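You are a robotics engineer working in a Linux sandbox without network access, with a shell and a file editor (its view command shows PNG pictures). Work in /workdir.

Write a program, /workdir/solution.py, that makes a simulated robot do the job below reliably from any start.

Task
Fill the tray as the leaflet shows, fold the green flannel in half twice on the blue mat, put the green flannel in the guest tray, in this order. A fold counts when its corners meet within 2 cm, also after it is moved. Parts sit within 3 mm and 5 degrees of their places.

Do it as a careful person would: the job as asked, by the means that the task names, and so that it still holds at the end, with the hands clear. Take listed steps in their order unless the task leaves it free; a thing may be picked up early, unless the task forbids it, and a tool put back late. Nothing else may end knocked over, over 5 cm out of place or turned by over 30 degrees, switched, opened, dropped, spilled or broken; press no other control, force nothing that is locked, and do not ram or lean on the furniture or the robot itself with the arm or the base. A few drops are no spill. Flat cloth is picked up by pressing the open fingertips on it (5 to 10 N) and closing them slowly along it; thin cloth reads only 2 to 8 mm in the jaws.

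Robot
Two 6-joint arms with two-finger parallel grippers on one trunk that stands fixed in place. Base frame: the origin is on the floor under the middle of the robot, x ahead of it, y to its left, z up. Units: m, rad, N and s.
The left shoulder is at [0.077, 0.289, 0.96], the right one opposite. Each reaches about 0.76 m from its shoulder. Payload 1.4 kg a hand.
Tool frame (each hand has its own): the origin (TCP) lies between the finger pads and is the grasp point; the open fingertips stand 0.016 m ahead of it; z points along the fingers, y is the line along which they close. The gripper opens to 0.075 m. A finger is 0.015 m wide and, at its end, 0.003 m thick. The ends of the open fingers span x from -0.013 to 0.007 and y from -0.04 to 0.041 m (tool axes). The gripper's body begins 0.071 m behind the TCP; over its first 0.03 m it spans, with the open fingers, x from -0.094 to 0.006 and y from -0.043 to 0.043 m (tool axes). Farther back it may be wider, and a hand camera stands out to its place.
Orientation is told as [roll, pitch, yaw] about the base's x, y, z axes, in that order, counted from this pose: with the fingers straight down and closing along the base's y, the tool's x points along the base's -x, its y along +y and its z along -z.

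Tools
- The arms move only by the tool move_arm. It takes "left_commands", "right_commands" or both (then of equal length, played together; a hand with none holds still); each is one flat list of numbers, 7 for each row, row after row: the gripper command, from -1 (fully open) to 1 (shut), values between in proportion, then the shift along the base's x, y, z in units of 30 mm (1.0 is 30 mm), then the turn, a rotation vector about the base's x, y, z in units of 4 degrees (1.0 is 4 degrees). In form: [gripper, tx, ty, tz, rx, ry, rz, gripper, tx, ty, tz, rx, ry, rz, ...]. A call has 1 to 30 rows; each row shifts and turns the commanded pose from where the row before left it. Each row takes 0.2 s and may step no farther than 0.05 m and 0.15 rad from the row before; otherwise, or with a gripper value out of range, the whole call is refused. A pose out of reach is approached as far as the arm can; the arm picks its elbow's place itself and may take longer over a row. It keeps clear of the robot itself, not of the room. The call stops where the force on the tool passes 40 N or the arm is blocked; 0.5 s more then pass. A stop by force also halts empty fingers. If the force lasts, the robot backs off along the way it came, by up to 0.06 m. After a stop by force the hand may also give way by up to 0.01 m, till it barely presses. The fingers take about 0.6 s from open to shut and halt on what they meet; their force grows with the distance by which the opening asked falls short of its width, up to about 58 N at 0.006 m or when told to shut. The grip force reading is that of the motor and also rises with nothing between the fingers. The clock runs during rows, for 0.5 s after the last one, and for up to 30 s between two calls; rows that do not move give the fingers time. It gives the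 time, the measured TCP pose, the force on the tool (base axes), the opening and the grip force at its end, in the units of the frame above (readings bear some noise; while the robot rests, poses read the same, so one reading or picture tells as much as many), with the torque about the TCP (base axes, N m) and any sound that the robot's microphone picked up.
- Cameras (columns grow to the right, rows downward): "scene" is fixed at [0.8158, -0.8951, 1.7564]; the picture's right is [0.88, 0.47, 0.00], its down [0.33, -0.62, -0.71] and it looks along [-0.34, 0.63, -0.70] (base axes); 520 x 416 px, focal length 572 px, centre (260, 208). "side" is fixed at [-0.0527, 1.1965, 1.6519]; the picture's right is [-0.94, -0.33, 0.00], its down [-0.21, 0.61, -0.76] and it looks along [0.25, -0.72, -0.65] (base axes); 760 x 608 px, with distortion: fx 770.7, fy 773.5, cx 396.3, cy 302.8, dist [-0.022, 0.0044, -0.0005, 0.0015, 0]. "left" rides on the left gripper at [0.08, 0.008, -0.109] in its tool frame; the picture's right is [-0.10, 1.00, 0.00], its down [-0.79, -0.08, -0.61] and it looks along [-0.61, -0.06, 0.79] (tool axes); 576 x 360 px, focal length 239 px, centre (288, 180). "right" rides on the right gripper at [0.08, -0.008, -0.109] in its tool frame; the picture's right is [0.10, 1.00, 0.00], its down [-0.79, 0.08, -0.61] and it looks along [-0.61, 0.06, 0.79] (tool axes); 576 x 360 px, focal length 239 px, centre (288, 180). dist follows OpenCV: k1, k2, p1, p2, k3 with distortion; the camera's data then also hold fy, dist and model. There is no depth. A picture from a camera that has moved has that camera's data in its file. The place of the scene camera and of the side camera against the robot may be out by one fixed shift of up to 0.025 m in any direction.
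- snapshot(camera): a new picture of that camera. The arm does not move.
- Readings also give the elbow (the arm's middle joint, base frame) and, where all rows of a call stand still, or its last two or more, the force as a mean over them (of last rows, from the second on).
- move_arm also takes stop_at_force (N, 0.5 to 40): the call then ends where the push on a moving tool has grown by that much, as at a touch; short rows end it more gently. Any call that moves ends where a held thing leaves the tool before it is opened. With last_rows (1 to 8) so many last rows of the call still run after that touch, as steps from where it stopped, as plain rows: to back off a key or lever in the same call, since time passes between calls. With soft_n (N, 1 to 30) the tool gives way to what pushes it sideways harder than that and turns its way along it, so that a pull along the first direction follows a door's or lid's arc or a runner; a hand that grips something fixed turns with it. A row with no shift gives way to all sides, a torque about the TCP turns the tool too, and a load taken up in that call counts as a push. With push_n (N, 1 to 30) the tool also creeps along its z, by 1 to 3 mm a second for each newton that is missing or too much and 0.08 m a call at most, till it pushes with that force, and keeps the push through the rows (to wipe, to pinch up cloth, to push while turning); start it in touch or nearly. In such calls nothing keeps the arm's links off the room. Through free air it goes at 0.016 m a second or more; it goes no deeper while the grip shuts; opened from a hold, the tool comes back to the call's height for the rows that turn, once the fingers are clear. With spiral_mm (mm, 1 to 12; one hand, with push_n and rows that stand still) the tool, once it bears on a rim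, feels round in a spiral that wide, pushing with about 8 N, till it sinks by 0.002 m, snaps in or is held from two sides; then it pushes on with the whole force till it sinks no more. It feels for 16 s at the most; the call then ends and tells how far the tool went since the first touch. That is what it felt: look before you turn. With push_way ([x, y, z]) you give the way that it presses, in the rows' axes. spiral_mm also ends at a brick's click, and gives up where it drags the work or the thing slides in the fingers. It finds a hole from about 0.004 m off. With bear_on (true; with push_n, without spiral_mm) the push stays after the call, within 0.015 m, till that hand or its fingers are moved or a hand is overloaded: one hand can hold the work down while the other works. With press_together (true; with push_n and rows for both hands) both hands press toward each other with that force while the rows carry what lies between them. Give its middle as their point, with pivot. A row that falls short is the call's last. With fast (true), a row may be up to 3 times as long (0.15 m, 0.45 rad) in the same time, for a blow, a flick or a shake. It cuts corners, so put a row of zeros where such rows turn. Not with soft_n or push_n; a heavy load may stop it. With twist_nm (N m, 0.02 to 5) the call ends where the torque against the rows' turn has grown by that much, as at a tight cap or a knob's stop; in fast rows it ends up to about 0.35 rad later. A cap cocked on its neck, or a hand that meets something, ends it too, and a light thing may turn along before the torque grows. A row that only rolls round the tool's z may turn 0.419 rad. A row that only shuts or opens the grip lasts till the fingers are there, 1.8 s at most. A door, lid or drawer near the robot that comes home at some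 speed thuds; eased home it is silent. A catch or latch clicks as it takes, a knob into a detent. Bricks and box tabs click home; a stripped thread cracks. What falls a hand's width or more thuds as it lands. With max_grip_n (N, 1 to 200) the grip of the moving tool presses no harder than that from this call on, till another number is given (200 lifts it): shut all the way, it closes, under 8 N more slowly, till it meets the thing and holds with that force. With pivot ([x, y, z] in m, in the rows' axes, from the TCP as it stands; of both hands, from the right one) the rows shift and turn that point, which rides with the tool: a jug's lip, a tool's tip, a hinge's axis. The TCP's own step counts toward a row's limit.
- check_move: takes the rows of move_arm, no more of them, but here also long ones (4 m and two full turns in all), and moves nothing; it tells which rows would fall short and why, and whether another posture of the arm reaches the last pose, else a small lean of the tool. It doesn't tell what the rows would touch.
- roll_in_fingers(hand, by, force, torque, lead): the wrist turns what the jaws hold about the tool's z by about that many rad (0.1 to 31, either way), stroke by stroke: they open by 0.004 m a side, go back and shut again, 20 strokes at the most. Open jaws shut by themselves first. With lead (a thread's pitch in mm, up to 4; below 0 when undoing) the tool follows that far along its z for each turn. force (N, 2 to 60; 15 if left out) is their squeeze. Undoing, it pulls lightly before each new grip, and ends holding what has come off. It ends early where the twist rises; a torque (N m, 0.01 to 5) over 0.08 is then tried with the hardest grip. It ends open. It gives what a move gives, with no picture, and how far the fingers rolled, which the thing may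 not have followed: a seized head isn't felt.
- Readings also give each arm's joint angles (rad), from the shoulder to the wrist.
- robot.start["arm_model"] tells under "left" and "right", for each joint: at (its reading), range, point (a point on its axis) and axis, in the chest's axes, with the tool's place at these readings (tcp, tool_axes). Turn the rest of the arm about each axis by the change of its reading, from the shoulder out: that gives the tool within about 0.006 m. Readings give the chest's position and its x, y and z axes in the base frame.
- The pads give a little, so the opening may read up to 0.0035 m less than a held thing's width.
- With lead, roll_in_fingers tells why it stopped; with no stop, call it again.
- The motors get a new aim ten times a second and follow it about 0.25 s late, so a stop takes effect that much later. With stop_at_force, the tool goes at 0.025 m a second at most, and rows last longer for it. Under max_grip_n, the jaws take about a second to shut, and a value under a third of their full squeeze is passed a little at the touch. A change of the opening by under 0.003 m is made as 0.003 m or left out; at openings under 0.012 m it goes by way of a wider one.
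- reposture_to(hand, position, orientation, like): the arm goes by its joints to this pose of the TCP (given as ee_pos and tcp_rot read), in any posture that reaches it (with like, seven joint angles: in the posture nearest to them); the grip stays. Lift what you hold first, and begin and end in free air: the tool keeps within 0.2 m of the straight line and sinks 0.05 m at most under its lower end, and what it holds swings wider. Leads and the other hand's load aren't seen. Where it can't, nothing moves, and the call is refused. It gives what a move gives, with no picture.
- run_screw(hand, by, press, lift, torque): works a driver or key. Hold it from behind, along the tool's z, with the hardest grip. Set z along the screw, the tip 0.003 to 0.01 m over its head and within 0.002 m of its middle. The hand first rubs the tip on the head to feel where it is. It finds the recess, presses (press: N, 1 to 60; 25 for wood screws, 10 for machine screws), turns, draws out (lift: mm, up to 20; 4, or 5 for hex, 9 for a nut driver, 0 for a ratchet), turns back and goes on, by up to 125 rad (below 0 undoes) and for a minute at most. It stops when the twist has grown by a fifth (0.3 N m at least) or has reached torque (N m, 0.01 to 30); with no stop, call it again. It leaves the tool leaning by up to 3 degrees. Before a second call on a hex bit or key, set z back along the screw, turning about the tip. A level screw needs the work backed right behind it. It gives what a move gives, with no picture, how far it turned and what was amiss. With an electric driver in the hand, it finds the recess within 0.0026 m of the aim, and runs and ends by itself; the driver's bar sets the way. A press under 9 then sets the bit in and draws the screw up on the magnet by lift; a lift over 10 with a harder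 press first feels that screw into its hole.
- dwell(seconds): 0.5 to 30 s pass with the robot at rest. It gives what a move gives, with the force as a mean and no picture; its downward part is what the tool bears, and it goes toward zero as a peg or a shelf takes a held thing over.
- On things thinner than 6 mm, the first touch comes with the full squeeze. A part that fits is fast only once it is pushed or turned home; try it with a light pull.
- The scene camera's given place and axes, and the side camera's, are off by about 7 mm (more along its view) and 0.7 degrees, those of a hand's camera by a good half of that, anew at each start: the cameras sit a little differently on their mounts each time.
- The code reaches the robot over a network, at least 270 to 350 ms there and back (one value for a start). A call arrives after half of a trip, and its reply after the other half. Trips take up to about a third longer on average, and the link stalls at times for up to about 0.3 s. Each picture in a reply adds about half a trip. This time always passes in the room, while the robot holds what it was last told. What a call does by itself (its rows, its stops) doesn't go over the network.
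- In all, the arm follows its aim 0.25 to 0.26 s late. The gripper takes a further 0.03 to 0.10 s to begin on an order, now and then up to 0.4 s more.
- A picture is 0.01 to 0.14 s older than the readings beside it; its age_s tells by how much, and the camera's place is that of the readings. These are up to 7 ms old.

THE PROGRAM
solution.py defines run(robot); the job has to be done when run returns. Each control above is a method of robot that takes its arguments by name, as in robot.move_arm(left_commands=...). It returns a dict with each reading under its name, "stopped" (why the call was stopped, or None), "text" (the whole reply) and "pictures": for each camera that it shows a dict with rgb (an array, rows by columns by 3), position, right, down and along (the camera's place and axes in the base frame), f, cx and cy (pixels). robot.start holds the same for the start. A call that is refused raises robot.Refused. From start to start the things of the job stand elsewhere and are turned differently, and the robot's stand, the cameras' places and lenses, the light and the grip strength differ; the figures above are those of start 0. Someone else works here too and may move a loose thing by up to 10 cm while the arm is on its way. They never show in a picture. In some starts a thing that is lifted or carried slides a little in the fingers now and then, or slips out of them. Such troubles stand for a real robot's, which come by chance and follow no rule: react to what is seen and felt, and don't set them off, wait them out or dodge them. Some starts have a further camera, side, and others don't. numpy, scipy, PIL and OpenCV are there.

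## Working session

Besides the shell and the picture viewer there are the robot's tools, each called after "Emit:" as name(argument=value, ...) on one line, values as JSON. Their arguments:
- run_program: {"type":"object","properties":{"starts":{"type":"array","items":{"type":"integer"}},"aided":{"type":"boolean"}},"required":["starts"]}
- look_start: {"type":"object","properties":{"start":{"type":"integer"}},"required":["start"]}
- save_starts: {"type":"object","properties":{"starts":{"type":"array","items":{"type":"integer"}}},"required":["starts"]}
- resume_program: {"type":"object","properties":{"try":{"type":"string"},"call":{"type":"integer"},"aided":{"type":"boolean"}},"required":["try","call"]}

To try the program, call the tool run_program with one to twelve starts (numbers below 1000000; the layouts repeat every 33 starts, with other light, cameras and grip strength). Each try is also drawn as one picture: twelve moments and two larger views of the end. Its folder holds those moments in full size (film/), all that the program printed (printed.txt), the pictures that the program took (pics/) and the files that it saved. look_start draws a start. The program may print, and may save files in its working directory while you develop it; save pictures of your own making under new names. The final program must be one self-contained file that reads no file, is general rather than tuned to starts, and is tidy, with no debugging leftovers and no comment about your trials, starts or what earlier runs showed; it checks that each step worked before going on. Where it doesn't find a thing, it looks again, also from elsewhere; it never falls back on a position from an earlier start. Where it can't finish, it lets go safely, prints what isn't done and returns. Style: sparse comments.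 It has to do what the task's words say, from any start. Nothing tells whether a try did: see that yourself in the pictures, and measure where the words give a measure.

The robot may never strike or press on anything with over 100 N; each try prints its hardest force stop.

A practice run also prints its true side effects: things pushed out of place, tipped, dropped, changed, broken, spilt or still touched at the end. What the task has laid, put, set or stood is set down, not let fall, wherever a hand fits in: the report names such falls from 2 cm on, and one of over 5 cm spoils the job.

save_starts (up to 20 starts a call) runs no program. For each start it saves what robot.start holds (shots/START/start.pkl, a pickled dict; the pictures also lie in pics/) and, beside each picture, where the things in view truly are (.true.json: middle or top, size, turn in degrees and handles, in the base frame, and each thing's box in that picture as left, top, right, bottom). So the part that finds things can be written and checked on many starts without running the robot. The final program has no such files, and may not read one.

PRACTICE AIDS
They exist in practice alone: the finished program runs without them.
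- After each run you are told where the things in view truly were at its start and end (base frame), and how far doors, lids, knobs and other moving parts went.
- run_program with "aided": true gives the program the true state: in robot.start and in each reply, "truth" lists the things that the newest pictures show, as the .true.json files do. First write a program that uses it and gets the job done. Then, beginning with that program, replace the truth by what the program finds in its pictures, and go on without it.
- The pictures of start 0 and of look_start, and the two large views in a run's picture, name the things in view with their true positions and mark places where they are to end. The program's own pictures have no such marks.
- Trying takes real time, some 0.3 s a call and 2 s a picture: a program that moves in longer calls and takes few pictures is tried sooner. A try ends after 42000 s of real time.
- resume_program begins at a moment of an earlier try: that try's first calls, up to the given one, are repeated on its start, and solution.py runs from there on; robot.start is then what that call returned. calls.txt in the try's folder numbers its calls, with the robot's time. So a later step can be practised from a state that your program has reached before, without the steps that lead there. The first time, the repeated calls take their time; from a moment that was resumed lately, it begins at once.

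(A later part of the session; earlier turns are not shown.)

```bash
cd /workdir; cat src/plan.py; cat src/z11.py src/z0.py src/q0.py src/dev.py
```

```text
# ---------------------------------------------------------------- choosing grips

PAD = 0.008
IN_BAY = [(-0.037, 0), (-0.012, 0.04), (-0.012, -0.04), (-0.087, 0)]
BESIDE_TRAY = [(x, y) for x in (-0.08, 0.0, 0.08) for y in (-0.19, -0.28)]


class Grip:
    """A way to hold a part: the pads' point on it (mm), the hand's heading, the width, and how far to open to let go."""

    def __init__(self, point, heading, width, play=10, cost=0.0, seats=True, pad=PAD, spare=18):
        self.point, self.heading, self.width, self.play = np.array(point) / 1000, heading, width / 1000, play / 1000
        self.cost, self.seats, self.pad = cost, seats, pad
        self.wide = min(self.width + spare / 1000, JAW)

    def hold(self, lean):
        """The tool's pose in the part's frame."""
        R = tool_rot(self.heading, lean)
        return self.point - self.pad * R[:, 2], R


class Part(Thing):
    """A thing with its place on its host: the point in the host's frame, and how deep it is sunk there."""

    def __init__(self, name, shape, grips, squeeze, host, place, sunk):
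        super().__init__(name, shape)
        self.grips, self.squeeze, self.host, self.place, self.sunk = grips, squeeze, host, np.array(place), sunk
        self.seated, self.placings, self.alarms, self.yaw_doubt = False, 0, 0, 0.1

    @property
    def seat(self):
        return compose(self.host.pose, (self.place, rz(np.pi / 2 * isinstance(self.host, Fixtures))))

    @property
    def top(self):
        return carry(self.pose, self.shape.points)[:, 2].max()

    def copies(self, pose):
        """The poses that look the same; a lying tube may also roll a little in the grip."""
        count = 24 if self.shape.is_round else 2
        rolls = (0.0, -0.15, 0.15) if self.shape is TUBE and has_fallen(pose) else (0.0,)
        return [(pose[0], pose[1] @ rz(2 * np.pi * k / count + roll)) for k in range(count) for roll in rolls]


def kit(tray):
    """The parts in the leaflet's order."""
    square = np.pi / 2
    by_body = [Grip((0, 0, 49), 0, 29.8), Grip((0, 0, 76), 0, 20.6, cost=0.3), Grip((0, 0, 45), 0, 29.8, cost=0.4, seats=False, pad=0.011, spare=9)]
    parts = [Part(f'{colour} bottle', bottle(colour), by_body, 25, tray, at(hole, HOLE_FLOOR), TRAY_HIGH - HOLE_FLOOR)
             for colour, (hole, _) in zip(('green', 'orange', 'pink'), HOLES)]
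    grips = [Grip((0, 0, 56), square, 24.5), Grip((0, 0, 52), 0, 16), Grip((0, 0, 70), square, 26, cost=0.3), Grip((0, 0, 68), 0, 11, cost=0.3),
             Grip((0, 0, 15), square, 23.4, cost=0.1, seats=False), Grip((0, 0, 48), square, 24.5, cost=0.2, seats=False, pad=0.0135, spare=10)]
    tube = Part('toothpaste', TUBE, grips, 20, tray, at(HOLES[3][0], TUBE_FLOOR), TRAY_HIGH - TUBE_FLOOR)
    pot = Part('pot', POT, [Grip((0, 0, 34), 0, 48)], 25, tray, at(POT_SEAT, POT_FLOOR), TRAY_HIGH - POT_FLOOR)
    grips = [Grip((0, 0, 16), 0, 54, 7, seats=False), Grip((37.5, 0, 19.6), square, 3, 11, 0.2), Grip((-37.5, 0, 19.6), square, 3, 11, 0.2),
             Grip((0, 25.5, 19.6), 0, 3, 11, 0.2), Grip((0, -25.5, 19.6), 0, 3, 11, 0.2)]
    dish = Part('dish', DISH, grips, 40, tray, at(DISH_SEAT, DISH_FLOOR), TRAY_HIGH - DISH_FLOOR)
    candle = Part('candle', CANDLE, [Grip((0, 0, 27), 0, 37.6)], 15, pot, (0, 0, 0.005), 0.04)
    grips = [Grip((0, 0, 18), square, 58, 8), Grip((0, 0, 18), 0, 36, 8, 0.1), Grip((0, 0, 24), square, 58, 8, 0.4), Grip((0, 0, 24), 0, 36, 8, 0.4)]
    soap = Part('soap', SOAP, grips, 15, dish, (0, 0, 0.0045), 0.013)
    lid = Part('lid', LID, [Grip((0, 0, 24), 0, 15.2)], 20, pot, (0, 0, 0.0389), 0.0059)
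    return parts + [tube, pot, dish, candle, soap, lid]


def has_fallen(pose):
    return bool(tilt_of(pose) > 0.55)


def tipped(shape, pose, spin):
    """The pose, tipped by a rotation vector over its lowest edge."""
    offsets = shape.points @ pose[1].T
    edge = offsets[(offsets @ turn(spin)[2]).argmin()]
    return pose[0] + edge - turn(spin) @ edge, turn(spin) @ pose[1]


class Move:
    """One lift: which arm holds the part how, the copies of its pose at both ends, and how well that suits."""

    def __init__(self, arm, grip, lean, start, goal, merit, seats):
        self.arm, self.grip, self.lean, self.hold = arm, grip, lean, grip.hold(lean)
        self.start, self.goal, self.merit, self.seats = start, goal, merit, seats
        self.rest = goal


class Planner:
    def __init__(self, rig, part):
        self.rig, self.part = rig, part
        leans = range(-22, 24) if has_fallen(part.pose) else range(-6, 12)
        self.ways = list(itertools.product(rig.arms.values(), part.grips, np.array(leans) / 10))
        self.margin = -0.001 if has_fallen(part.pose) else 0.002
        self.known = {}

    def ease(self, arm, tool, opening, taking):
        """From 0 to 1: how freely the hand can come straight down to this pose."""
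        rig, part = self.rig, self.part
        if slack(ik(arm.hand, tool)) < -0.15:
            return 0.0
        qs = [arm.joints_for(shifted(tool, z * UP)) for z in (0, 0.007, 0.03, 0.06)]
        loose = min(min(map(slack, qs[:3])) - 0.04, slack(qs[3]) - 0.01) / 0.1
        if loose <= 0 or rig.clearance(arm, qs[:1], opening, TABLE, (part, part.host), False) < self.margin:
            return 0.0
        if taking and rig.clearance(arm, qs[:1], opening, TABLE, (part,), False) < 0:
            return 0.0
        room = (rig.clearance(arm, qs[1:], opening, TABLE, (part, part.host), False) - self.margin) / 0.009
        return max(0.0, min(loose, room, 1.0))

    def choices(self, way, pose):
        """The pose's copies with the most that each could be worth, the best first."""
        key = way, pose[0].tobytes(), pose[1].tobytes()
            arm, grip, lean = way
            hold, choices = grip.hold(lean), [(0.0, None)]
            for copy_ in self.part.copies(pose):
                p, R = compose(copy_, hold)
                twist, slant = abs(wrap(bearing(R[:, 1]) - np.pi / 2 - facing(arm.hand, p))), np.arctan2(-R[2, 0], -R[2, 2])
                if twist < 2.2 and abs(R[2, 1]) < 0.45 and -1.2 < slant < 1.4:
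                    choices.append(((1 - 0.1 * twist - abs(R[2, 1])) * (1 - grip.cost - 0.3 * abs(slant - 0.3)), copy_))
            self.known[key] = sorted(choices, key=lambda choice: -choice[0])

    def best_copy(self, way, pose, taking):
        key = way, pose[0].tobytes(), pose[1].tobytes(), taking
            arm, grip, lean = way
            best = 0.0, None
            for most, copy_ in self.choices(way, pose):
                if most > best[0]:
                    ease = self.ease(arm, compose(copy_, grip.hold(lean)), grip.wide if taking else grip.width + grip.play, taking)
                    best = max(best, (most * ease, copy_), key=lambda pair: pair[0])
            self.known[key] = best

    def move(self, start, goal, seats, least=0.0):
        """The best single lift between two poses, if it is better than that. A squat part may be left to tip upright."""
        best = None
        may_tip = has_fallen(start) and not has_fallen(goal) and self.part.shape.height < 0.05
        for way in sorted(self.ways, key=lambda way: -self.choices(way, start)[0][0]):
            arm, grip, lean = way
            for spared in np.sign(lean) * np.array([0.0, 0.2, 0.4] if may_tip else [0.0]):
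                eased = arm, grip, lean - spared
                if seats and not grip.seats or self.choices(way, start)[0][0] <= least or self.choices(eased, goal)[0][0] <= least:
                    continue
                ease, first = self.best_copy(way, start, True)
                other, last = self.best_copy(eased, goal, False) if ease > least else (0.0, None)
                if min(ease, other) * (1 - abs(spared)) > least:
                    least = min(ease, other) * (1 - abs(spared))
                    best = Move(*way, first, last, least, seats)
                    best.goal = tipped(self.part.shape, last, spared * compose(last, best.hold)[1][:, 1])
        return best

    def stops(self, attitude):
        """Poses in the tray's bay, for a fallen part also beside the tray, where it can be set down to be taken anew."""
        shape, tray = self.part.shape, self.rig.world.tray
        yaws = np.arange(12) * np.pi / 6 if attitude[2, 2] < 1 else np.arange(1 if shape.is_round else 8) * np.pi / 8
        for offset, yaw in itertools.product(IN_BAY + BESIDE_TRAY * has_fallen(self.part.pose), yaws):
            xy = carry(flat_pose(tray), at(offset, 0))[:2]
            stop = resting(shape, at(xy, floor_at(xy, tray)), rz(yaw) @ attitude)
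            outline = carry(stop, shape.points[::3])
            if all(thing.distance(outline).min() > 0.02 for thing in self.rig.things if thing is not self.part):
                yield stop

    def to_stop(self, start, least=0.0):
        best = None
        for stop in self.stops(np.eye(3)):
            best = self.move(start, stop, False, best.merit + 0.02 if best else least) or best
        return best

    def onward(self, start, least=0.0):
        """The lift to the seat; for a fallen part, the one that stands it up."""
        return self.to_stop(start, least) if has_fallen(start) else self.move(start, self.part.seat, True, least)

    def first_move(self, wary=True):
        """That lift, or else one to a stop from where it goes better."""
        start = self.part.pose
        best = self.onward(start)
        if best and (best.merit > (0.15 if has_fallen(start) else 0.35) or not wary):
            return best
        least = 1.6 * best.merit if best else 0.0
        for stop in self.stops(start[1] if has_fallen(start) else np.eye(3)):
            there = self.move(start, stop, False, least)
            onward = there and self.onward(stop, least)
            if onward:
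                best, least = there, min(there.merit, onward.merit) + 0.02
        return best

def rel(rig, ids):
    c = corners(rig)[ids]
    return mm(c[1:, :2] - c[0, :2]) + ' z' + mm(c[:, 2] - TABLE) + ' max ' + mm(norm(c[:, None, :2] - c[:, :2]).max())
def worst(rig):
    c = corners(rig)[:, :2]; return norm(c[:, None] - c).max()
def layer_ids():
    held = [a for a in DEV['log'] if a[0] == 'down'][-1]
    T, T2 = (norm(held[2] - tip_of(held[3][h][0])).argmin() for h in ('right', 'left'))
    return [(2 * T - T2) % 4, T, (2 * T2 - T) % 4, T2]
def tray_state(rig):
    t = true_of('guest tray')
    return t and mm(np.array(t['centre'])[:2] - DEV['tray'][:2]) + '%.1f' % t['yaw']
def measure(f, tag, q):
    rig, ids = f.rig, layer_ids(); bay = f.in_bay(q.mean(0))
    centre = carry(flat_pose(rig.world.tray), at(BAY, 0))[:2] if bay else np.maximum(f.station + [0.1, 0.12], [0.4, 0])
    say('STATE', tag, rel(rig, ids), 'quad', mm(q - centre), 'tray', tray_state(rig))
    views = f.look_closely(q)
    say('peek', 'BAY' if bay else 'F2', *[v.n for v in views], 'ids', *ids)
    note('state', f, tag, q, ids)
def cloth_lab(rig, until):
    f = Flannel(rig); rng = np.random.default_rng(int(rig.world.tray[0] * 1e6)); fails = 0
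    say('station', f.station, f.mat_corner)
    while DEV['t'] < until - 150:
        try:
            q = f.fold_twice(fails % 3 == 2); fails = 0
            measure(f, 'F2', q)
            for to_bay in [(1, 1, 0, 1, 0), (1, 1, 1, 0), (0, 1, 1, 0)][rng.integers(3)]:
                inside = f.in_bay(q.mean(0))
                if DEV['t'] > until or worst(rig) > 0.036 and not inside: break
                to_bay = bool(to_bay and worst(rig) < 0.036); TUNE['z'] = float(rng.choice([0.038, 0.052]))
                q = f.move_packet(q, to_bay)
                measure(f, 'HOP %s>%s %s' % ('mb'[inside], 'mb'[to_bay], mm(TUNE['z'])), q)
        except Exception as e:
            fails += 1
            note('TROUBLE', f, repr(e), [t.name for t in traceback.extract_tb(e.__traceback__)[1:6]])
            with contextlib.suppress(Trouble): f.recover()
TUNE = {}
def run(robot):
    rig = begin(robot); filler = Filler(rig)
    try: filler.fill()
    except Exception as e:
        say('FILL FAILED', traceback.format_exc()); return
    say('FILLED', [p.name for p in filler.parts if not p.seated])
    rig.lowest, rig.heap = TABLE, 0.0
    rig.send({hand: [arm.aim] for hand, arm in rig.arms.items()}, max_grip_n=200)
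    save_rig(rig, DEV['tray'])
    cloth_lab(rig, min(DEV['t'] + 1450, 2200))
    rig.picture('scene')

def flannel(): return true_of('green flannel')
def tell(tag=''):
    t = flannel()
    say(tag, t and {k: t[k] for k in ('centre', 'own_corners', 'top_z', 'lies_open') if k in t})
def begin(robot):
    rig = Rig(robot)
    for t in robot.start.get('truth') or []:
        if t['name'] == 'blue mat': DEV['tray'] = np.array(t.get('top', t.get('centre'))) - [0.025, 0.425, 0]
    rig.first = get_bearings(rig); rig.first = None
    say('world', rig.world.tray, rig.world.mat, DEV.get('tray'))
    return rig
def corners(rig): return np.array([mine(rig, c) for c in flannel()['own_corners']])
def mm(a):
    if isinstance(a, (list, tuple)): return '[' + ' '.join(mm(b) for b in a) + ']'
    if isinstance(a, np.ndarray): return '(' + ','.join(mm(b) for b in a) + ')'
    return '%.0f' % (a * 1000) if isinstance(a, float) else str(a)
def note(tag, f, *a):
    rig = f.rig
    if 'taken' in tag or 'picked' in tag or tag in ('down', 'down2', 'over bay', 'reopening', 'stretched'): rig.picture('scene')
    out = [tag] + [mm(b) for b in a]
    if flannel():
        c = corners(rig); out += ['| T', mm(c - [0, 0, TABLE]), 'open', flannel().get('lies_open')]
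        DEV.setdefault('log', []).append((tag, a, c, {h: (arm.pose, arm.opening) for h, arm in rig.arms.items()}))
        pickle.dump(DEV['log'], open('notes.pkl', 'wb'))
        for arm in rig.arms.values():
            if arm.grip > .9 and arm.opening > .0005:
                d = c - tip_of(arm.pose); k = norm(d).argmin(); out += ['|', arm.hand[0], k, mm(d[k]), 'w%.1f' % (arm.opening * 1000)]
    say(*out)
def spread_of(rig):
    c = corners(rig)[:, :2]
    return mm(np.array([norm(c[i] - c[j]) for i, j in ((0, 1), (1, 2), (2, 3), (3, 0), (0, 2), (1, 3))]))
def resume(robot, path):
    rig, DEV['tray'] = load_rig(robot, '/workdir/runs/' + path)
    return rig

TN = dict(zip(['green bottle','orange bottle','pink bottle','toothpaste','dish','soap','pot','candle','lid'],['green mini bottle','orange mini bottle','pink mini bottle','mini toothpaste','teal dish','lilac soap','china pot','red votive candle','bamboo lid']))
def tenth(a): return '(' + ','.join('%.1f' % (x * 1000) for x in a[:3]) + ('|' + ','.join('%.1f' % np.degrees(x) for x in a[3:]) if len(a) > 3 else '') + ')'
def error_of(rig, part, pose):
    t = true_of(TN[part.name])
    if not t: return '?'
    tray = true_of('guest tray'); DEV['tray_now'] = tray or DEV.get('tray_now')
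    m = DEV['tray_now']['centre'] if DEV['tray_now'] else DEV['tray']
    c = rz(rig.world.tray[2]) @ (np.array(t['centre']) - at(m, 0)) + at(rig.world.tray, 0)
    out = 'err' + mm(carry(pose, part.shape.middle) - c)
    if not part.shape.is_round: out += '%.0f' % np.degrees(wrap(bearing(pose[1][:, 0]) - np.radians(t['yaw']) - rig.world.tray[2], np.pi))
    return out + (' tilt%s/%.0f' % (t['tilt'], np.degrees(tilt_of(pose))) if t.get('tilt') or tilt_of(pose) > .02 else '') + (' at' + mm(np.array(t['centre']) - at(m, TABLE + part.shape.height / 2)) if DEV.pop('at', 0) else '')
def show(f, part, a):
    if isinstance(a, Fit): return 'm%.2f c%.2f s%.1f ' % (a.met, a.colour, a.seen) + error_of(f.rig, part, a.pose)
    if isinstance(a, list): return '[' + '; '.join('%.2f ' % b.met + tenth(gap(b.pose, part.pose)) for b in a) + ']'
    if isinstance(a, Move): return '%s grip%d lean%.1f merit%.2f %s' % (a.arm.hand, part.grips.index(a.grip), a.lean, a.merit, 'seat' if a.seats else 'stop')
    if isinstance(a, np.ndarray): return tenth(a)
    return '%.1f' % (a * 1000) if isinstance(a, float) else str(a)
cloth_note = note
def note(tag, f, *a):
    if not isinstance(f, Filler): return cloth_note(tag, f, *a)
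    if tag == 'refit' and a[1].seen == 0: return
    if tag == 'check': DEV['at'] = 1
    if tag == 'next': save_rig(f.rig, (DEV['tray'], f))
    say(tag, a[0].name, *[show(f, a[0], b) for b in a[1:]])


# ---- development hooks
import pickle, time, traceback, atexit
np.set_printoptions(precision=4, suppress=True, linewidth=170)
LOG = []
def say(*a):
    with open('say.txt', 'a') as f: print(f'[{DEV["n"]} {DEV["t"]:.0f}s]', *a, file=f)
DEV = dict(n=0, t=0.0, truth=None, views=0)
_call, _picture, _place = Rig.call, Rig.picture, Rig.place_view
def call_(self, control, **kw):
    r = _call(self, control, **kw); DEV['n'] += 1; DEV['t'] = r['t']; DEV['text'] = r['text']
    if r['stopped'] or 'out of reach' in r['text']:
        say('STOP', r['stopped'], [l for l in r['text'].split('\n') if 'reach' in l or 'sound' in l or 'heard' in l], {h: tip_of(a.pose).round(3) for h, a in self.arms.items() if a.grip > .9})
    return r
class Spy:
    def __init__(s, robot): s.r = robot; s.start = robot.start; s.Refused = robot.Refused; DEV['truth'] = robot.start.get('truth')
    def __getattr__(s, n): return getattr(s.r, n)
    def snapshot(s, camera):
        r = s.r.snapshot(camera=camera); DEV['n'] += 1; DEV['truth'] = r.get('truth'); return r
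def picture_(self, camera):
    v = _picture(self, camera); v.n = DEV['n']; v.truth = DEV['truth']; v.camera = camera
    if camera not in self.arms: keep(v)
    return v
def keep(v):
    d = {k: w for k, w in v.__dict__.items() if k not in ('colour', 'light', 'blue', 'rgb', 'free', 'hues', 'maps')}
    d['png'] = cv2.imencode('.png', v.rgb)[1]
    with open('views.pkl', 'ab') as f: pickle.dump(d, f)
def place_(self, v):
    _place(self, v); v.world = (self.world.tray.copy(), self.world.mat.copy()); v.cast = np.median(self.casts[v.camera], 0) if self.casts.get(v.camera) else np.zeros(2); keep(v); return v
Rig.call, Rig.picture, Rig.place_view = call_, picture_, place_
def true_of(name):
    return next((t for t in DEV['truth'] or [] if t['name'] == name and 'centre' in t), None)
_run = run
def run(robot):
    t = time.process_time()
    try: _run(Spy(robot))
    except Exception:
        say(traceback.format_exc())
    say('cpu', time.process_time() - t)

def rebuild(name): return object.__new__(globals()[name])
class Saver(pickle.Pickler):
    def persistent_id(s, o):
        if isinstance(o, type) and globals().get(o.__name__) is o and o.__module__ == Rig.__module__: return o.__name__
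        for n in ('TUBE', 'DISH', 'SOAP', 'POT', 'CANDLE', 'LID'):
            if o is globals().get(n, s): return n
        if isinstance(o, Spy): return 'robot'
def save_rig(rig, extra=None):
    with open(f'rig_{DEV["n"]}.pkl', 'wb') as f: Saver(f).dump((rig, extra, DEV['n']))
def load_rig(robot, path):
    u = type('U', (pickle.Unpickler,), {'persistent_load': lambda s, n: robot if n == 'robot' else globals()[n]})(open(path, 'rb'))
    rig, extra, DEV['n'] = u.load()
    return rig, extra
def mine(rig, p):
    """true point -> my frame"""
    t = DEV['tray']
    return np.asarray(p, float) + at(rig.world.tray[:2] - t[:2], 0)
```

```bash
cd /workdir; cat src/rig.py; cat src/outline.py
```

```text
# ---------------------------------------------------------------- room to move

def box_distance(points, pose, half):
    d = np.abs((points - pose[0]) @ pose[1]) - half
    return norm(np.maximum(d, 0)) + np.minimum(d.max(-1), 0)


@functools.lru_cache(None)
def hand_balls(hand, opening):
    """The hand as balls (x, y, z, radius) in the tool's frame."""
    balls = []
    for z in (0.016, 0.012, 0.007, 0.0, -0.008, -0.016, -0.025, -0.033, -0.04, -0.048, -0.06, -0.07):
        far, thick = (np.interp(-z, -FINGER[:, 0], FINGER[:, k]) for k in (1, 2))
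        for x in np.linspace(far, FINGER_NEAR, 2 + int(-far / 0.009)):
            balls += [(x, side * (opening / 2 + y), z, 0.0) for side in (-1, 1) for y in (0, thick)]
    balls += [(x, y, z, 0.008) for x in np.linspace(-0.087, -0.002, 6) for y in np.linspace(-0.04, 0.04, 6) for z in (-0.066, -0.082)]
    balls += [(-0.044, 0, z, 0.035) for z in (-0.11, -0.14, -0.17)]
    balls += [(x, 0.006 * SIDE[hand], -0.117, 0.01) for x in (0.0, 0.015, 0.03, 0.045, 0.06)]
    return np.array(balls + [(0.085, 0.008 * SIDE[hand], -0.117, 0.024)])


def link_balls(hand, q):
    shoulder, elbow, wrist, centre = chain(hand, q)[1][1:5]
    balls = [np.r_[a + (b - a) * s, 0.04] for a, b in ((shoulder, elbow), (elbow, wrist)) for s in (0.4, 0.6, 0.8, 1.0)]
    return np.array(balls + [np.r_[wrist, 0.05], np.r_[centre, 0.05]])


BULKY_HAND = np.array([[-0.044, 0, -0.12, 0.04], [-0.044, 0, -0.07, 0.068], [-0.02, 0.025, -0.03, 0.035], [-0.02, -0.025, -0.03, 0.035],
                       [0, 0, 0, 0.025], [0.085, 0, -0.117, 0.034], [0.035, 0, -0.117, 0.025]])


def moved_balls(pose, balls):
    return np.c_[carry(pose, balls[:, :3]), balls[:, 3]]


PLATE = (np.array([0.0375, 0.0, 0.87]), np.eye(3)), np.array([0.1175, 0.42, 0.027])


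def robot_distance(points):
    d = box_distance(points, *PLATE) - 0.008
    for hand in SIDE:
        d = np.minimum(d, norm(points - arm_base(hand) + [0, 0, 0.02]) - 0.07)
    return d


def tray_distance(points, tray):
    local = (points - at(tray, TABLE)) @ rz(tray[2])
    xy, z = local[..., :2], local[..., 2]
    d = box_distance(local, (np.zeros(3), np.eye(3)), np.r_[TRAY_HALF, TRAY_HIGH])
    return np.maximum(d, np.minimum(BAY_HALF - np.abs(xy - BAY).max(-1), z - BAY_FLOOR))


def floor_at(xy, tray):
    """The height of table or tray at these places."""
    local = (xy - tray[:2]) @ rz(tray[2])[:2, :2]
    return TABLE + np.where(np.all(np.abs(local - BAY) < BAY_HALF, -1), BAY_FLOOR, TRAY_HIGH) * np.all(np.abs(local) < TRAY_HALF, -1)


def leaflet_distance(points, tray):
    x, y, z = np.moveaxis((points - at(tray, TABLE)) @ rz(tray[2]), -1, 0)
    foot = np.interp(y, (-0.25, -0.2), (0.32, 0.24))
    return np.maximum(np.maximum(0.83 * (foot - x) + 0.56 * z, y - 0.23), z - 0.27)


def laundry_distance(points, mat):
    x, y, z = np.moveaxis((points - at(mat, TABLE)) @ rz(mat[2]), -1, 0)
    return np.maximum(z - 0.06, np.minimum(0.28 - y, np.maximum(0.2 - x, -y)))


# ---------------------------------------------------------------- the robot

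PARKED = {hand: (np.array([0.24, 0.56 * SIDE[hand], 0.99]), tool_rot(0.9 * SIDE[hand], 0.2)) for hand in SIDE}


def spline(waypoints, lengths, pace):
    """Rows along a chain of legs, gentle at both ends; a leg is a function of its share."""
    ends = np.cumsum(lengths)
    total = max(ends[-1], 1e-6)
    count = max(2, int(np.ceil(total / pace + min(2.0, total / pace * 2))))
    speed = np.minimum(np.minimum(np.arange(count) + 0.5, np.arange(count)[::-1] + 0.3) / 2, 1)
    out = []
    for s in np.cumsum(speed) / speed.sum() * total:
        k = min(np.searchsorted(ends, s), len(ends) - 1)
        out.append(waypoints[k](1 - (ends[k] - s) / max(lengths[k], 1e-9)))
    return out


def stride(a, b):
    d = gap(a, b)
    return max(norm(d[:3]), 0.3 * norm(d[3:]))


class Arm:
    def __init__(self, hand, reading):
        self.hand = hand
        self.flaws = FLAW_MEAN
        self.sense, self.drift = np.zeros(6), np.zeros(6)
        self.q = None
        self.hear(reading)
        self.aim, self.unsure = self.read, True
        self.load = np.zeros((0, 4))
        self.grip = 1 - 2 * min(self.opening / JAW, 1)
        self.given_mount = compose(invert(self.read), View(reading['pictures'][hand]).given)
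        self.mount, self.mounts_read = self.given_mount, 1

    def hear(self, reading):
        get = lambda name: np.array(reading[f'{self.hand}_{name}'], float)
        q = np.delete(get('joint angles'), 2)
        if self.q is not None:
            self.sense = np.clip(self.sense + (q - self.q) / 0.003 * (np.abs(q - self.q) > 0.0025), -1, 1)
        self.q = q
        self.read = get('ee_pos'), Rot.from_euler('xyz', get('tcp_rot')).as_matrix() @ DOWN
        self.opening, self.force = float(get('opening')), get('contact_force')

    @property
    def pose(self):
        return nudged(flawed(self.hand, self.flaws, self.read, self.q, self.sense)[0], self.drift)

    def pose_at(self, q):
        return flawed(self.hand, self.flaws, fk(self.hand, q), q, np.zeros(6))[0]

    def joints_for(self, pose):
        return joints_for(self.hand, self.flaws, pose)

    def reaches(self, pose, margin=0.03):
        return slack(self.joints_for(pose)) > margin

    def command_for(self, pose):
        if not self.reaches(pose, -0.02):
            pose = self.leaning(pose, most=0.2, margin=-0.02)
        if pose is None:
            raise Trouble(f'the {self.hand} arm does not reach there')
        return fk(self.hand, self.joints_for(pose))

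    def aimed_joints(self):
        q = ik(self.hand, self.aim)
        return self.q if q is None else q

    def aimed(self):
        return self.pose_at(self.aimed_joints())

    def give(self, pose):
        """How far the fingertips yield upward per newton."""
        tool, points, axes = chain(self.hand, self.joints_for(pose))
        return (cross(axes, tip_of(tool) - points)[:, 2] ** 2 / JOINT_STIFFNESS).sum()

    def leaning(self, pose, toward=None, most=1.8, margin=0.04, least=0.0):
        """The pose, leant outward about its fingertips as far as it takes to reach it; None if that does not help."""
        way = rz(facing(self.hand, pose[0]) if toward is None else toward)
        for lean in np.arange(least, most, 0.025):
            leant = tip_pose(tip_of(pose), way @ ry(-lean) @ way.T @ pose[1])
            if self.reaches(leant, margin):
                return leant
        return None


class Rig:
    def __init__(self, robot):
        self.robot = robot
        self.arms = {hand: Arm(hand, robot.start) for hand in SIDE}
        self.cameras = [name for name in ('scene', 'side') if name in robot.start['pictures']]
        self.world = None
        self.things = []
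        self.lowest, self.heap = TABLE, 0.0
        self.casts = {}
        self.stopped = None

    def call(self, control, **arguments):
        try:
            reply = getattr(self.robot, control)(**arguments)
        except self.robot.Refused as refusal:
            for arm in self.arms.values():
                if f'{arm.hand}_commands' in arguments:
                    arm.aim, arm.unsure = arm.read, True
            raise Trouble(f'{control} was refused: {refusal}') from refusal
        for arm in self.arms.values():
            arm.hear(reply)
        self.stopped = reply['stopped']
        return reply

    def send(self, commands, grips=None, rest=0, **options):
        """Play commanded poses, hand by hand; true if the call was not stopped."""
        count = max(len(poses) for poses in commands.values()) + rest
        rows = {}
        for hand, poses in commands.items():
            arm = self.arms[hand]
            poses = [arm.aim] + list(poses)
            poses += poses[-1:] * (count + 1 - len(poses))
            grip = np.broadcast_to((grips or {}).get(hand, arm.grip), count)
            rows[hand] = np.c_[grip, [gap(b, a) for a, b in zip(poses, poses[1:])]]
            arm.aim, arm.grip = poses[-1], float(grip[-1])
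        sizes = np.max([np.maximum(norm(r[:, 1:4]) / 0.049, norm(r[:, 4:]) / 0.147) for r in rows.values()], 0)
        parts = (sizes / (3 if options.get('fast') else 1)).astype(int) + 1
        count = parts.sum()
        for hand, r in rows.items():
            rows[hand] = np.repeat(np.c_[r[:, 0], r[:, 1:] / parts[:, None] / np.repeat([0.03, np.radians(4)], 3)], parts, 0)
        for k in range(0, count, 30):
            reply = self.call('move_arm', **{f'{hand}_commands': r[k:k + 30].ravel().tolist() for hand, r in rows.items()}, **options)
            lost = self.stopped or 'out of reach' in reply['text']
            if lost or 'push_n' in options:
                for hand in SIDE if self.stopped else rows:
                    self.arms[hand].aim, self.arms[hand].unsure = self.arms[hand].read, not (self.stopped and hand in rows)
            if lost:
                return False
        return True

    def follow(self, paths, pace=0.04, grips=None, rest=0, **options):
        """Move the hands together along straight legs through true poses."""
        chains = {hand: [self.arms[hand].aimed()] + list(poses) for hand, poses in paths.items()}
        legs = range(max(map(len, chains.values())) - 1)
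        lengths = [max(stride(c[k], c[k + 1]) for c in chains.values()) for k in legs]
        rows = spline([lambda s, k=k: {hand: between(c[k], c[k + 1], s) for hand, c in chains.items()} for k in legs], lengths, pace)
        return self.send({hand: [self.arms[hand].command_for(row[hand]) for row in rows] for hand in paths}, grips, rest, **options)

    def line(self, arm, *poses, pace=0.03, opening=None, **options):
        grips = None if opening is None else {arm.hand: 1 - 2 * opening / JAW}
        return self.follow({arm.hand: poses}, pace, grips, **options)

    def swing(self, arm, joints, pace=0.04, opening=None, **options):
        """Move through joint postures."""
        if arm.unsure:
            self.anchor(arm)
        arm.drift = np.zeros(6)
        qs = [arm.aimed_joints()] + list(joints)
        dense = [a + (b - a) * s for a, b in zip(qs, qs[1:]) for s in np.linspace(0, 1, 8, endpoint=False)] + qs[-1:]
        poses = [fk(arm.hand, q) for q in dense]
        legs = [lambda s, a=a, b=b: fk(arm.hand, a + (b - a) * s) for a, b in zip(dense, dense[1:])]
        rows = spline(legs, [stride(a, b) for a, b in zip(poses, poses[1:])], pace)
        return self.send({arm.hand: rows}, None if opening is None else {arm.hand: 1 - 2 * opening / JAW}, **options)

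    def anchor(self, arm):
        """Make the commanded pose a known one."""
        p, R = arm.aim = arm.read
        arm.unsure = False
        with contextlib.suppress(Trouble):
            self.call('reposture_to', hand=arm.hand, position=p.tolist(), orientation=Rot.from_matrix(R @ DOWN).as_euler('xyz').tolist())

    def clearance(self, arm, qs, opening=None, floor=None, ignore=(), load=True, alone=False):
        """The least room that arm, hand and load have in these postures."""
        shape = hand_balls(arm.hand, round(max(arm.opening, 0) if opening is None else opening, 3))
        shape = np.vstack([shape, arm.load]) if load else shape
        hand = np.vstack([moved_balls(arm.pose_at(q), shape) for q in qs])
        links = np.vstack([link_balls(arm.hand, q) for q in qs])
        balls = np.vstack([hand, links])
        points, tray = balls[:, :3], self.world.tray
        rooms = [tray_distance(points, tray), leaflet_distance(points, tray), laundry_distance(points, self.world.mat)]
        rooms += [thing.distance(points) for thing in self.things if thing not in ignore and thing.base is not arm]
        rooms.append(points[:, 2] - (self.lowest if floor is None else floor))
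        if self.heap:
            rooms.append(box_distance(points, flat_pose(self.world.mat), np.r_[MAT_HALF - 0.02, self.heap]))
        room = min((np.min(rooms, 0) - balls[:, 3]).min(), (robot_distance(hand[:, :3]) - hand[:, 3]).min())
        if alone:
            return room
        other = next(a for a in self.arms.values() if a is not arm)
        other_links = link_balls(other.hand, other.q)
        other_balls = np.vstack([moved_balls(other.pose, BULKY_HAND), other_links])
        between_arms = (norm(points[:, None] - other_balls[:, :3]) - other_balls[:, 3] - balls[:, 3:]).min() - 0.02
        return min(room, between_arms, norm(links[:, None, :3] - other_links[:, :3]).min() - 0.17)

    def way(self, arm, start, goal, opening=None):
        """Postures that lead from one to the other with room to spare, or None."""
        wanted = min(0.025, self.clearance(arm, [start], opening), self.clearance(arm, [goal], opening)) - 0.003

        def raised(q, z, inward):
            p, R = arm.pose_at(q)
            p = at(p[:2] + inward * unit(arm_base(arm.hand)[:2] - p[:2]), max(p[2], TABLE + z))
            pose = arm.leaning((p, R), most=1.0)
            return pose and arm.joints_for(pose)

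        routes = [[]]
        for inward, z in itertools.product((0, 0.06, -0.06), (0.1, 0.14, 0.18, 0.24, 0.3)):
            a, b = raised(start, z, inward), raised(goal, z, inward)
            routes += [[a], [b], [a, b]]
        for route in routes:
            if any(q is None for q in route):
                continue
            qs = [start] + route + [goal]
            steps = [max(2, int(stride(fk(arm.hand, a), fk(arm.hand, b)) / 0.015)) for a, b in zip(qs, qs[1:])]
            dense = [a + (b - a) * s for a, b, n in zip(qs, qs[1:], steps) for s in np.arange(1, n + 1) / n]
            if all(self.clearance(arm, dense[k::3], opening) > wanted for k in range(min(3, len(dense)))):
                return qs[1:]
        return None

    def travel(self, arm, pose, opening=None, pace=0.042, **options):
        goal = arm.joints_for(pose)
        if slack(goal) < 0:
            raise Trouble(f'the {arm.hand} arm does not reach there')
        widest = max(arm.opening, opening or 0)
        route = self.way(arm, arm.aimed_joints(), goal, widest)
        if route is None:
            raise Trouble(f'no free way for the {arm.hand} arm')
        return self.swing(arm, route, pace, opening, **options)

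    def park(self, arm):
        for _ in range(3):
            with contextlib.suppress(Trouble):
                if self.travel(arm, PARKED[arm.hand]):
                    return
            higher = arm.leaning(shifted(arm.pose, 0.03 * UP), most=0.5, margin=0.0)
            if higher:
                self.line(arm, higher)
        raise Trouble(f'the {arm.hand} arm cannot get back')

    def jaws(self, arm, opening, rows=1, **options):
        widths = np.linspace(arm.opening, opening, rows + 1)[1:]
        return self.send({arm.hand: [arm.aim] * rows}, {arm.hand: 1 - 2 * widths / JAW}, **options)

    def picture(self, camera):
        view = View(self.robot.snapshot(camera=camera)['pictures'][camera])
        view.camera = camera
        if camera in self.arms:
            arm = self.arms[camera]
            arm.mounts_read += 1
            arm.given_mount = between(arm.given_mount, compose(invert(arm.read), view.given), 1 / arm.mounts_read)
            view.hand, view.opening = camera, arm.opening
            view.state = compose(view.given, invert(arm.given_mount)), arm.q, arm.sense
        return view

    def place_view(self, view):
        arm = self.arms[view.hand]
        view.mount = arm.mount
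        view.mask_gripper(arm.mount, view.opening)
        free = view.free.copy()
        view.tray_met = self.world.sight(view, [solid for thing in self.things for solid in thing.solids()])
        view.tool = compose(view.pose, invert(arm.mount))
        self.balance(view)
        view.free = free
        for each in self.arms.values():
            each.flaws = self.world.flaws(each.hand)
        arm.drift = np.zeros(6)
        arm.drift = gap(view.tool, arm.pose)
        return view

    def balance(self, view):
        """Take out the camera's colour cast, as judged by the mat."""
        logs = np.log(cv2.GaussianBlur(view.colour, (0, 0), 0.8))
        hues = logs[..., 1:2] - logs[..., ::2]
        spots = np.array(list(itertools.product(np.linspace(-0.95, 0.95, 40), repeat=2))) * MAT_HALF
        spots = carry(flat_pose(self.world.mat), np.c_[spots, np.zeros(len(spots))])
        uv = view.project(spots[view.local(spots)[:, 2] > 0.05])
        found = sample(hues, np.vstack([uv[view.sees(uv)], [0, 0]]))[:-1]
        found = found[found[:, 0] - found[:, 1] > 0.2]
        casts = self.casts.setdefault(view.camera, [])
        if len(found) > 150:
            casts.append(np.median(found, 0) - MAT_HUES)
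        view.hues = hues - (np.median(casts, 0) if casts else np.zeros(2)).astype(np.float32)

    def look(self, arm):
        return self.place_view(self.picture(arm.hand))

    def inspect(self, arm, target, distance, leans=(0.0, 1.2), swerves=(0, 0.5, -0.5), spin=0.0, opening=JAW):
        """Look at a place from as steeply above as the arm can."""
        for lean, swerve in itertools.product(np.arange(*leans, 0.1), swerves):
            pose = watching(arm.hand, target, distance, lean, spin, swerve)
            q = arm.joints_for(pose)
            if slack(q) > 0.05 and self.clearance(arm, [q], opening) > 0.02:
                self.travel(arm, pose, opening)
                return self.look(arm)
        raise Trouble(f'the {arm.hand} hand finds no place to look from')


def facing(hand, point):
    return bearing(point[:2] - arm_base(hand)[:2])


def watching(hand, target, distance, lean, spin=0.0, swerve=0.0, off_axis=0.33):
    """The tool pose whose camera sees the target from that far, in the clear part of its picture."""
    R = tool_rot(facing(hand, target) + swerve, lean, spin)
    return target - R @ (np.array([0.08, 0, -0.109]) + distance * np.array([-np.sin(off_axis), 0, np.cos(off_axis)])), R


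# ---------------------------------------------------------------- seeing the flannel

SHEET = 0.31


def greenness(view):
    gr, gb = view.hues[..., 0], view.hues[..., 1]
    return np.minimum(np.minimum(gr, gb - 0.04), gr + 0.8 * gb - 0.17)


def greyness(view):
    grey = (norm(view.hues - np.float32([-0.04, 0.06])) < 0.11) | ((view.light < 0.2 * np.median(view.light)) & (greenness(view) < 0))
    return cv2.dilate(cv2.morphologyEx(grey.astype(np.uint8), cv2.MORPH_OPEN, np.ones((5, 5))), np.ones((3, 3)))


def cloth_map(views, points):
    """For points in the room: whether the views all show flannel there, and whether none of them sees the place."""
    score = np.full(points.shape[:-1], np.inf, np.float32)
    for view in views:
        uv = view.project(points)
        seen = view.sees(uv) & (view.local(points)[..., 2] > 0.03) & (sample(greyness(view), uv) == 0)
        score = np.where(seen, np.minimum(score, sample(greenness(view), uv)), score)
    hidden = np.isinf(score)
    return cv2.morphologyEx(((score > 0) & ~hidden).astype(np.uint8), cv2.MORPH_OPEN, np.ones((3, 3))), hidden


def main_patch(mask, cell=None):
    """The biggest patch of a mask, or the fair-sized one that comes nearest to a cell."""
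    count, labels, stats, _ = cv2.connectedComponentsWithStats(mask)
    areas = np.r_[0, stats[1:, cv2.CC_STAT_AREA]]
    cells = np.argwhere(areas[labels] > 150)
    if cell is None or not len(cells):
        return (labels == max(areas.argmax(), 1)).astype(np.uint8)
    return (labels == labels[tuple(cells[norm(cells - cell).argmin()])]).astype(np.uint8)


def fit_line(points):
    centre = points.mean(0)
    _, spread, axes = np.linalg.svd(points - centre, full_matrices=False)
    return centre, axes[0] * np.sign(axes[0] @ (points[-1] - points[0])), spread[1] / np.sqrt(len(points))


def cross2(a, b):
    return a[..., 0] * b[..., 1] - a[..., 1] * b[..., 0]


def left_of(way):
    return np.array([-way[1], way[0]])


def towards(angle):
    return np.array([np.cos(angle), np.sin(angle)])


class Corner:
    """A bend of the outline, with lines fitted to its two legs."""

    def __init__(self, outline, k):
        count = len(outline.points)
        legs = [fit_line(outline.points[(k + way * np.arange(5, 24)) % count]) for way in (1, -1)]
        (a, self.first, bent_a), (b, self.second, bent_b) = legs
        self.angle = np.arctan2(cross2(self.first, self.second), self.first @ self.second) % (2 * np.pi)
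        self.inward = unit(self.first + self.second) if self.angle < 2.4 else -outline.normals[k]
        meeting = a + self.first * cross2(b - a, self.second) / max(cross2(self.first, self.second), 0.1)
        self.blunt = norm(outline.points - meeting).min()
        self.bent = max(bent_a, bent_b)
        self.seen = not outline.hidden[(k + np.arange(-15, 16)) % count].any()
        self.square = self.seen and abs(self.angle - np.pi / 2) < 0.3 and self.blunt < 0.0095 and self.bent < 0.002
        self.tip = meeting + 0.004 * self.inward if self.square else outline.points[k]


class Outline:
    """The flannel's outline from above, counterclockwise."""

    STEP = 0.002

    def __init__(self, world, views, height=0.005, near=None):
        self.origin = world.mat[:2] - MAT_HALF - [0.1, 0.28]
        xs, ys = (o + self.STEP * np.arange(n) for o, n in zip(self.origin, (320, 470)))
        cloth, self.unseen = cloth_map(views, np.stack(np.broadcast_arrays(xs[:, None], ys[None], TABLE + height), -1))
        patch = main_patch(cloth, None if near is None else (near - self.origin) / self.STEP)
        self.mask = ndimage.binary_fill_holes(patch).astype(np.uint8)
        self.area = self.mask.sum() * self.STEP ** 2
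        self.found = self.area > 0.002
        if not self.found:
            return
        cells = max(cv2.findContours(self.mask, cv2.RETR_EXTERNAL, cv2.CHAIN_APPROX_NONE)[0], key=len)[:, 0, ::-1]
        if cross2(cells, np.roll(cells, -1, 0)).sum() < 0:
            cells = cells[::-1]
        ring = ndimage.gaussian_filter1d(self.origin + self.STEP * cells, 1.0, axis=0, mode='wrap')
        lengths = np.r_[0, np.cumsum(norm(np.roll(ring, -1, 0) - ring))]
        marks = np.arange(0, lengths[-1], self.STEP)
        points = np.column_stack([np.interp(marks, lengths[:-1], ring[:, k], period=lengths[-1]) for k in (0, 1)])
        self.normals = unit(np.roll(points, 4, 0) - np.roll(points, -4, 0))[:, ::-1] * [-1, 1]
        self.points = points + 0.5 * self.STEP * self.normals
        self.hidden = self.lookup(ndimage.binary_dilation(self.unseen, iterations=2), self.points)
        self.inside = self.origin + self.STEP * np.argwhere(self.mask)
        self.centre = self.inside.mean(0)

    def lookup(self, grid, points):
        i, j = np.clip(np.round((points - self.origin) / self.STEP).astype(int), 0, np.array(grid.shape) - 1).T
        return grid[i, j]

    def corners(self):
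        back, on = self.points - np.roll(self.points, 9, 0), np.roll(self.points, -9, 0) - self.points
        bend = np.arctan2(cross2(back, on), (back * on).sum(1))
        return [Corner(self, k) for k in np.flatnonzero((bend > 0.7) & (bend == ndimage.maximum_filter1d(bend, 21, mode='wrap')))]

    def grips(self, merit):
        """Places on the rim to pinch, best first; corners, and square ones above all, count for more."""
        rated = [(merit(c.tip) + (0.06 if c.square else 0.02), c) for c in self.corners()]
        rated += [(merit(self.points[k]), Corner(self, k)) for k in range(0, len(self.points), 12)]
        return [corner for _, corner in sorted(rated, key=lambda pair: -pair[0]) if corner.seen]

    def corner_near(self, spot, inward, within):
        """The square corner that opens that way, near a spot; or None."""
        corners = self.corners() if self.found else []
        fitting = [c for c in corners if c.square and c.inward @ unit(inward) > 0.85 and norm(c.tip - spot) < within]
        return min(fitting, key=lambda c: norm(c.tip - spot), default=None)

    def near_edge(self):
        """The corners at the right and left end of a whole edge that lies toward the robot, or None."""
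        for right, left in itertools.permutations([c for c in self.corners() if c.square], 2):
            along = unit(left.tip - right.tip)
            ahead = -left_of(along)
            gaps = norm(self.points[:, None] - np.linspace(right.tip, left.tip, 9)).min(0)
            straight = ((self.points - right.tip) @ ahead).min() > -0.025 and gaps.max() < 0.025
            square = min(right.inward @ unit(ahead + along), left.inward @ unit(ahead - along)) > 0.93
            if -0.04 < norm(left.tip - right.tip) - SHEET < 0.018 and along[1] > 0.8 and straight and square and self.area > 0.48 * SHEET ** 2:
                return right, left
        return None

    def quad(self):
        """Where lines along its four sides meet: near right, far right, far left, near left."""
        yaw = wrap(np.radians(cv2.minAreaRect(self.points.astype(np.float32))[2]), np.pi / 2)
        lines = []
        for k in range(4):
            out = towards(yaw + (k - 1) * np.pi / 2)
            along = self.points @ left_of(out)
            middle = np.abs(along - (along.max() + along.min()) / 2) < np.ptp(along) / 2 - 0.02
            side = middle & ~self.hidden & (self.normals @ out > 0.8) & ((self.points - self.centre) @ out > 0)
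            if side.sum() < 15:
                raise Trouble('the folded flannel has no four sides')
            lines.append(fit_line(self.points[side])[:2])
        return np.array([a + u * cross2(b - a, v) / cross2(u, v) for (a, u), (b, v) in zip(lines[-1:] + lines, lines)])
```

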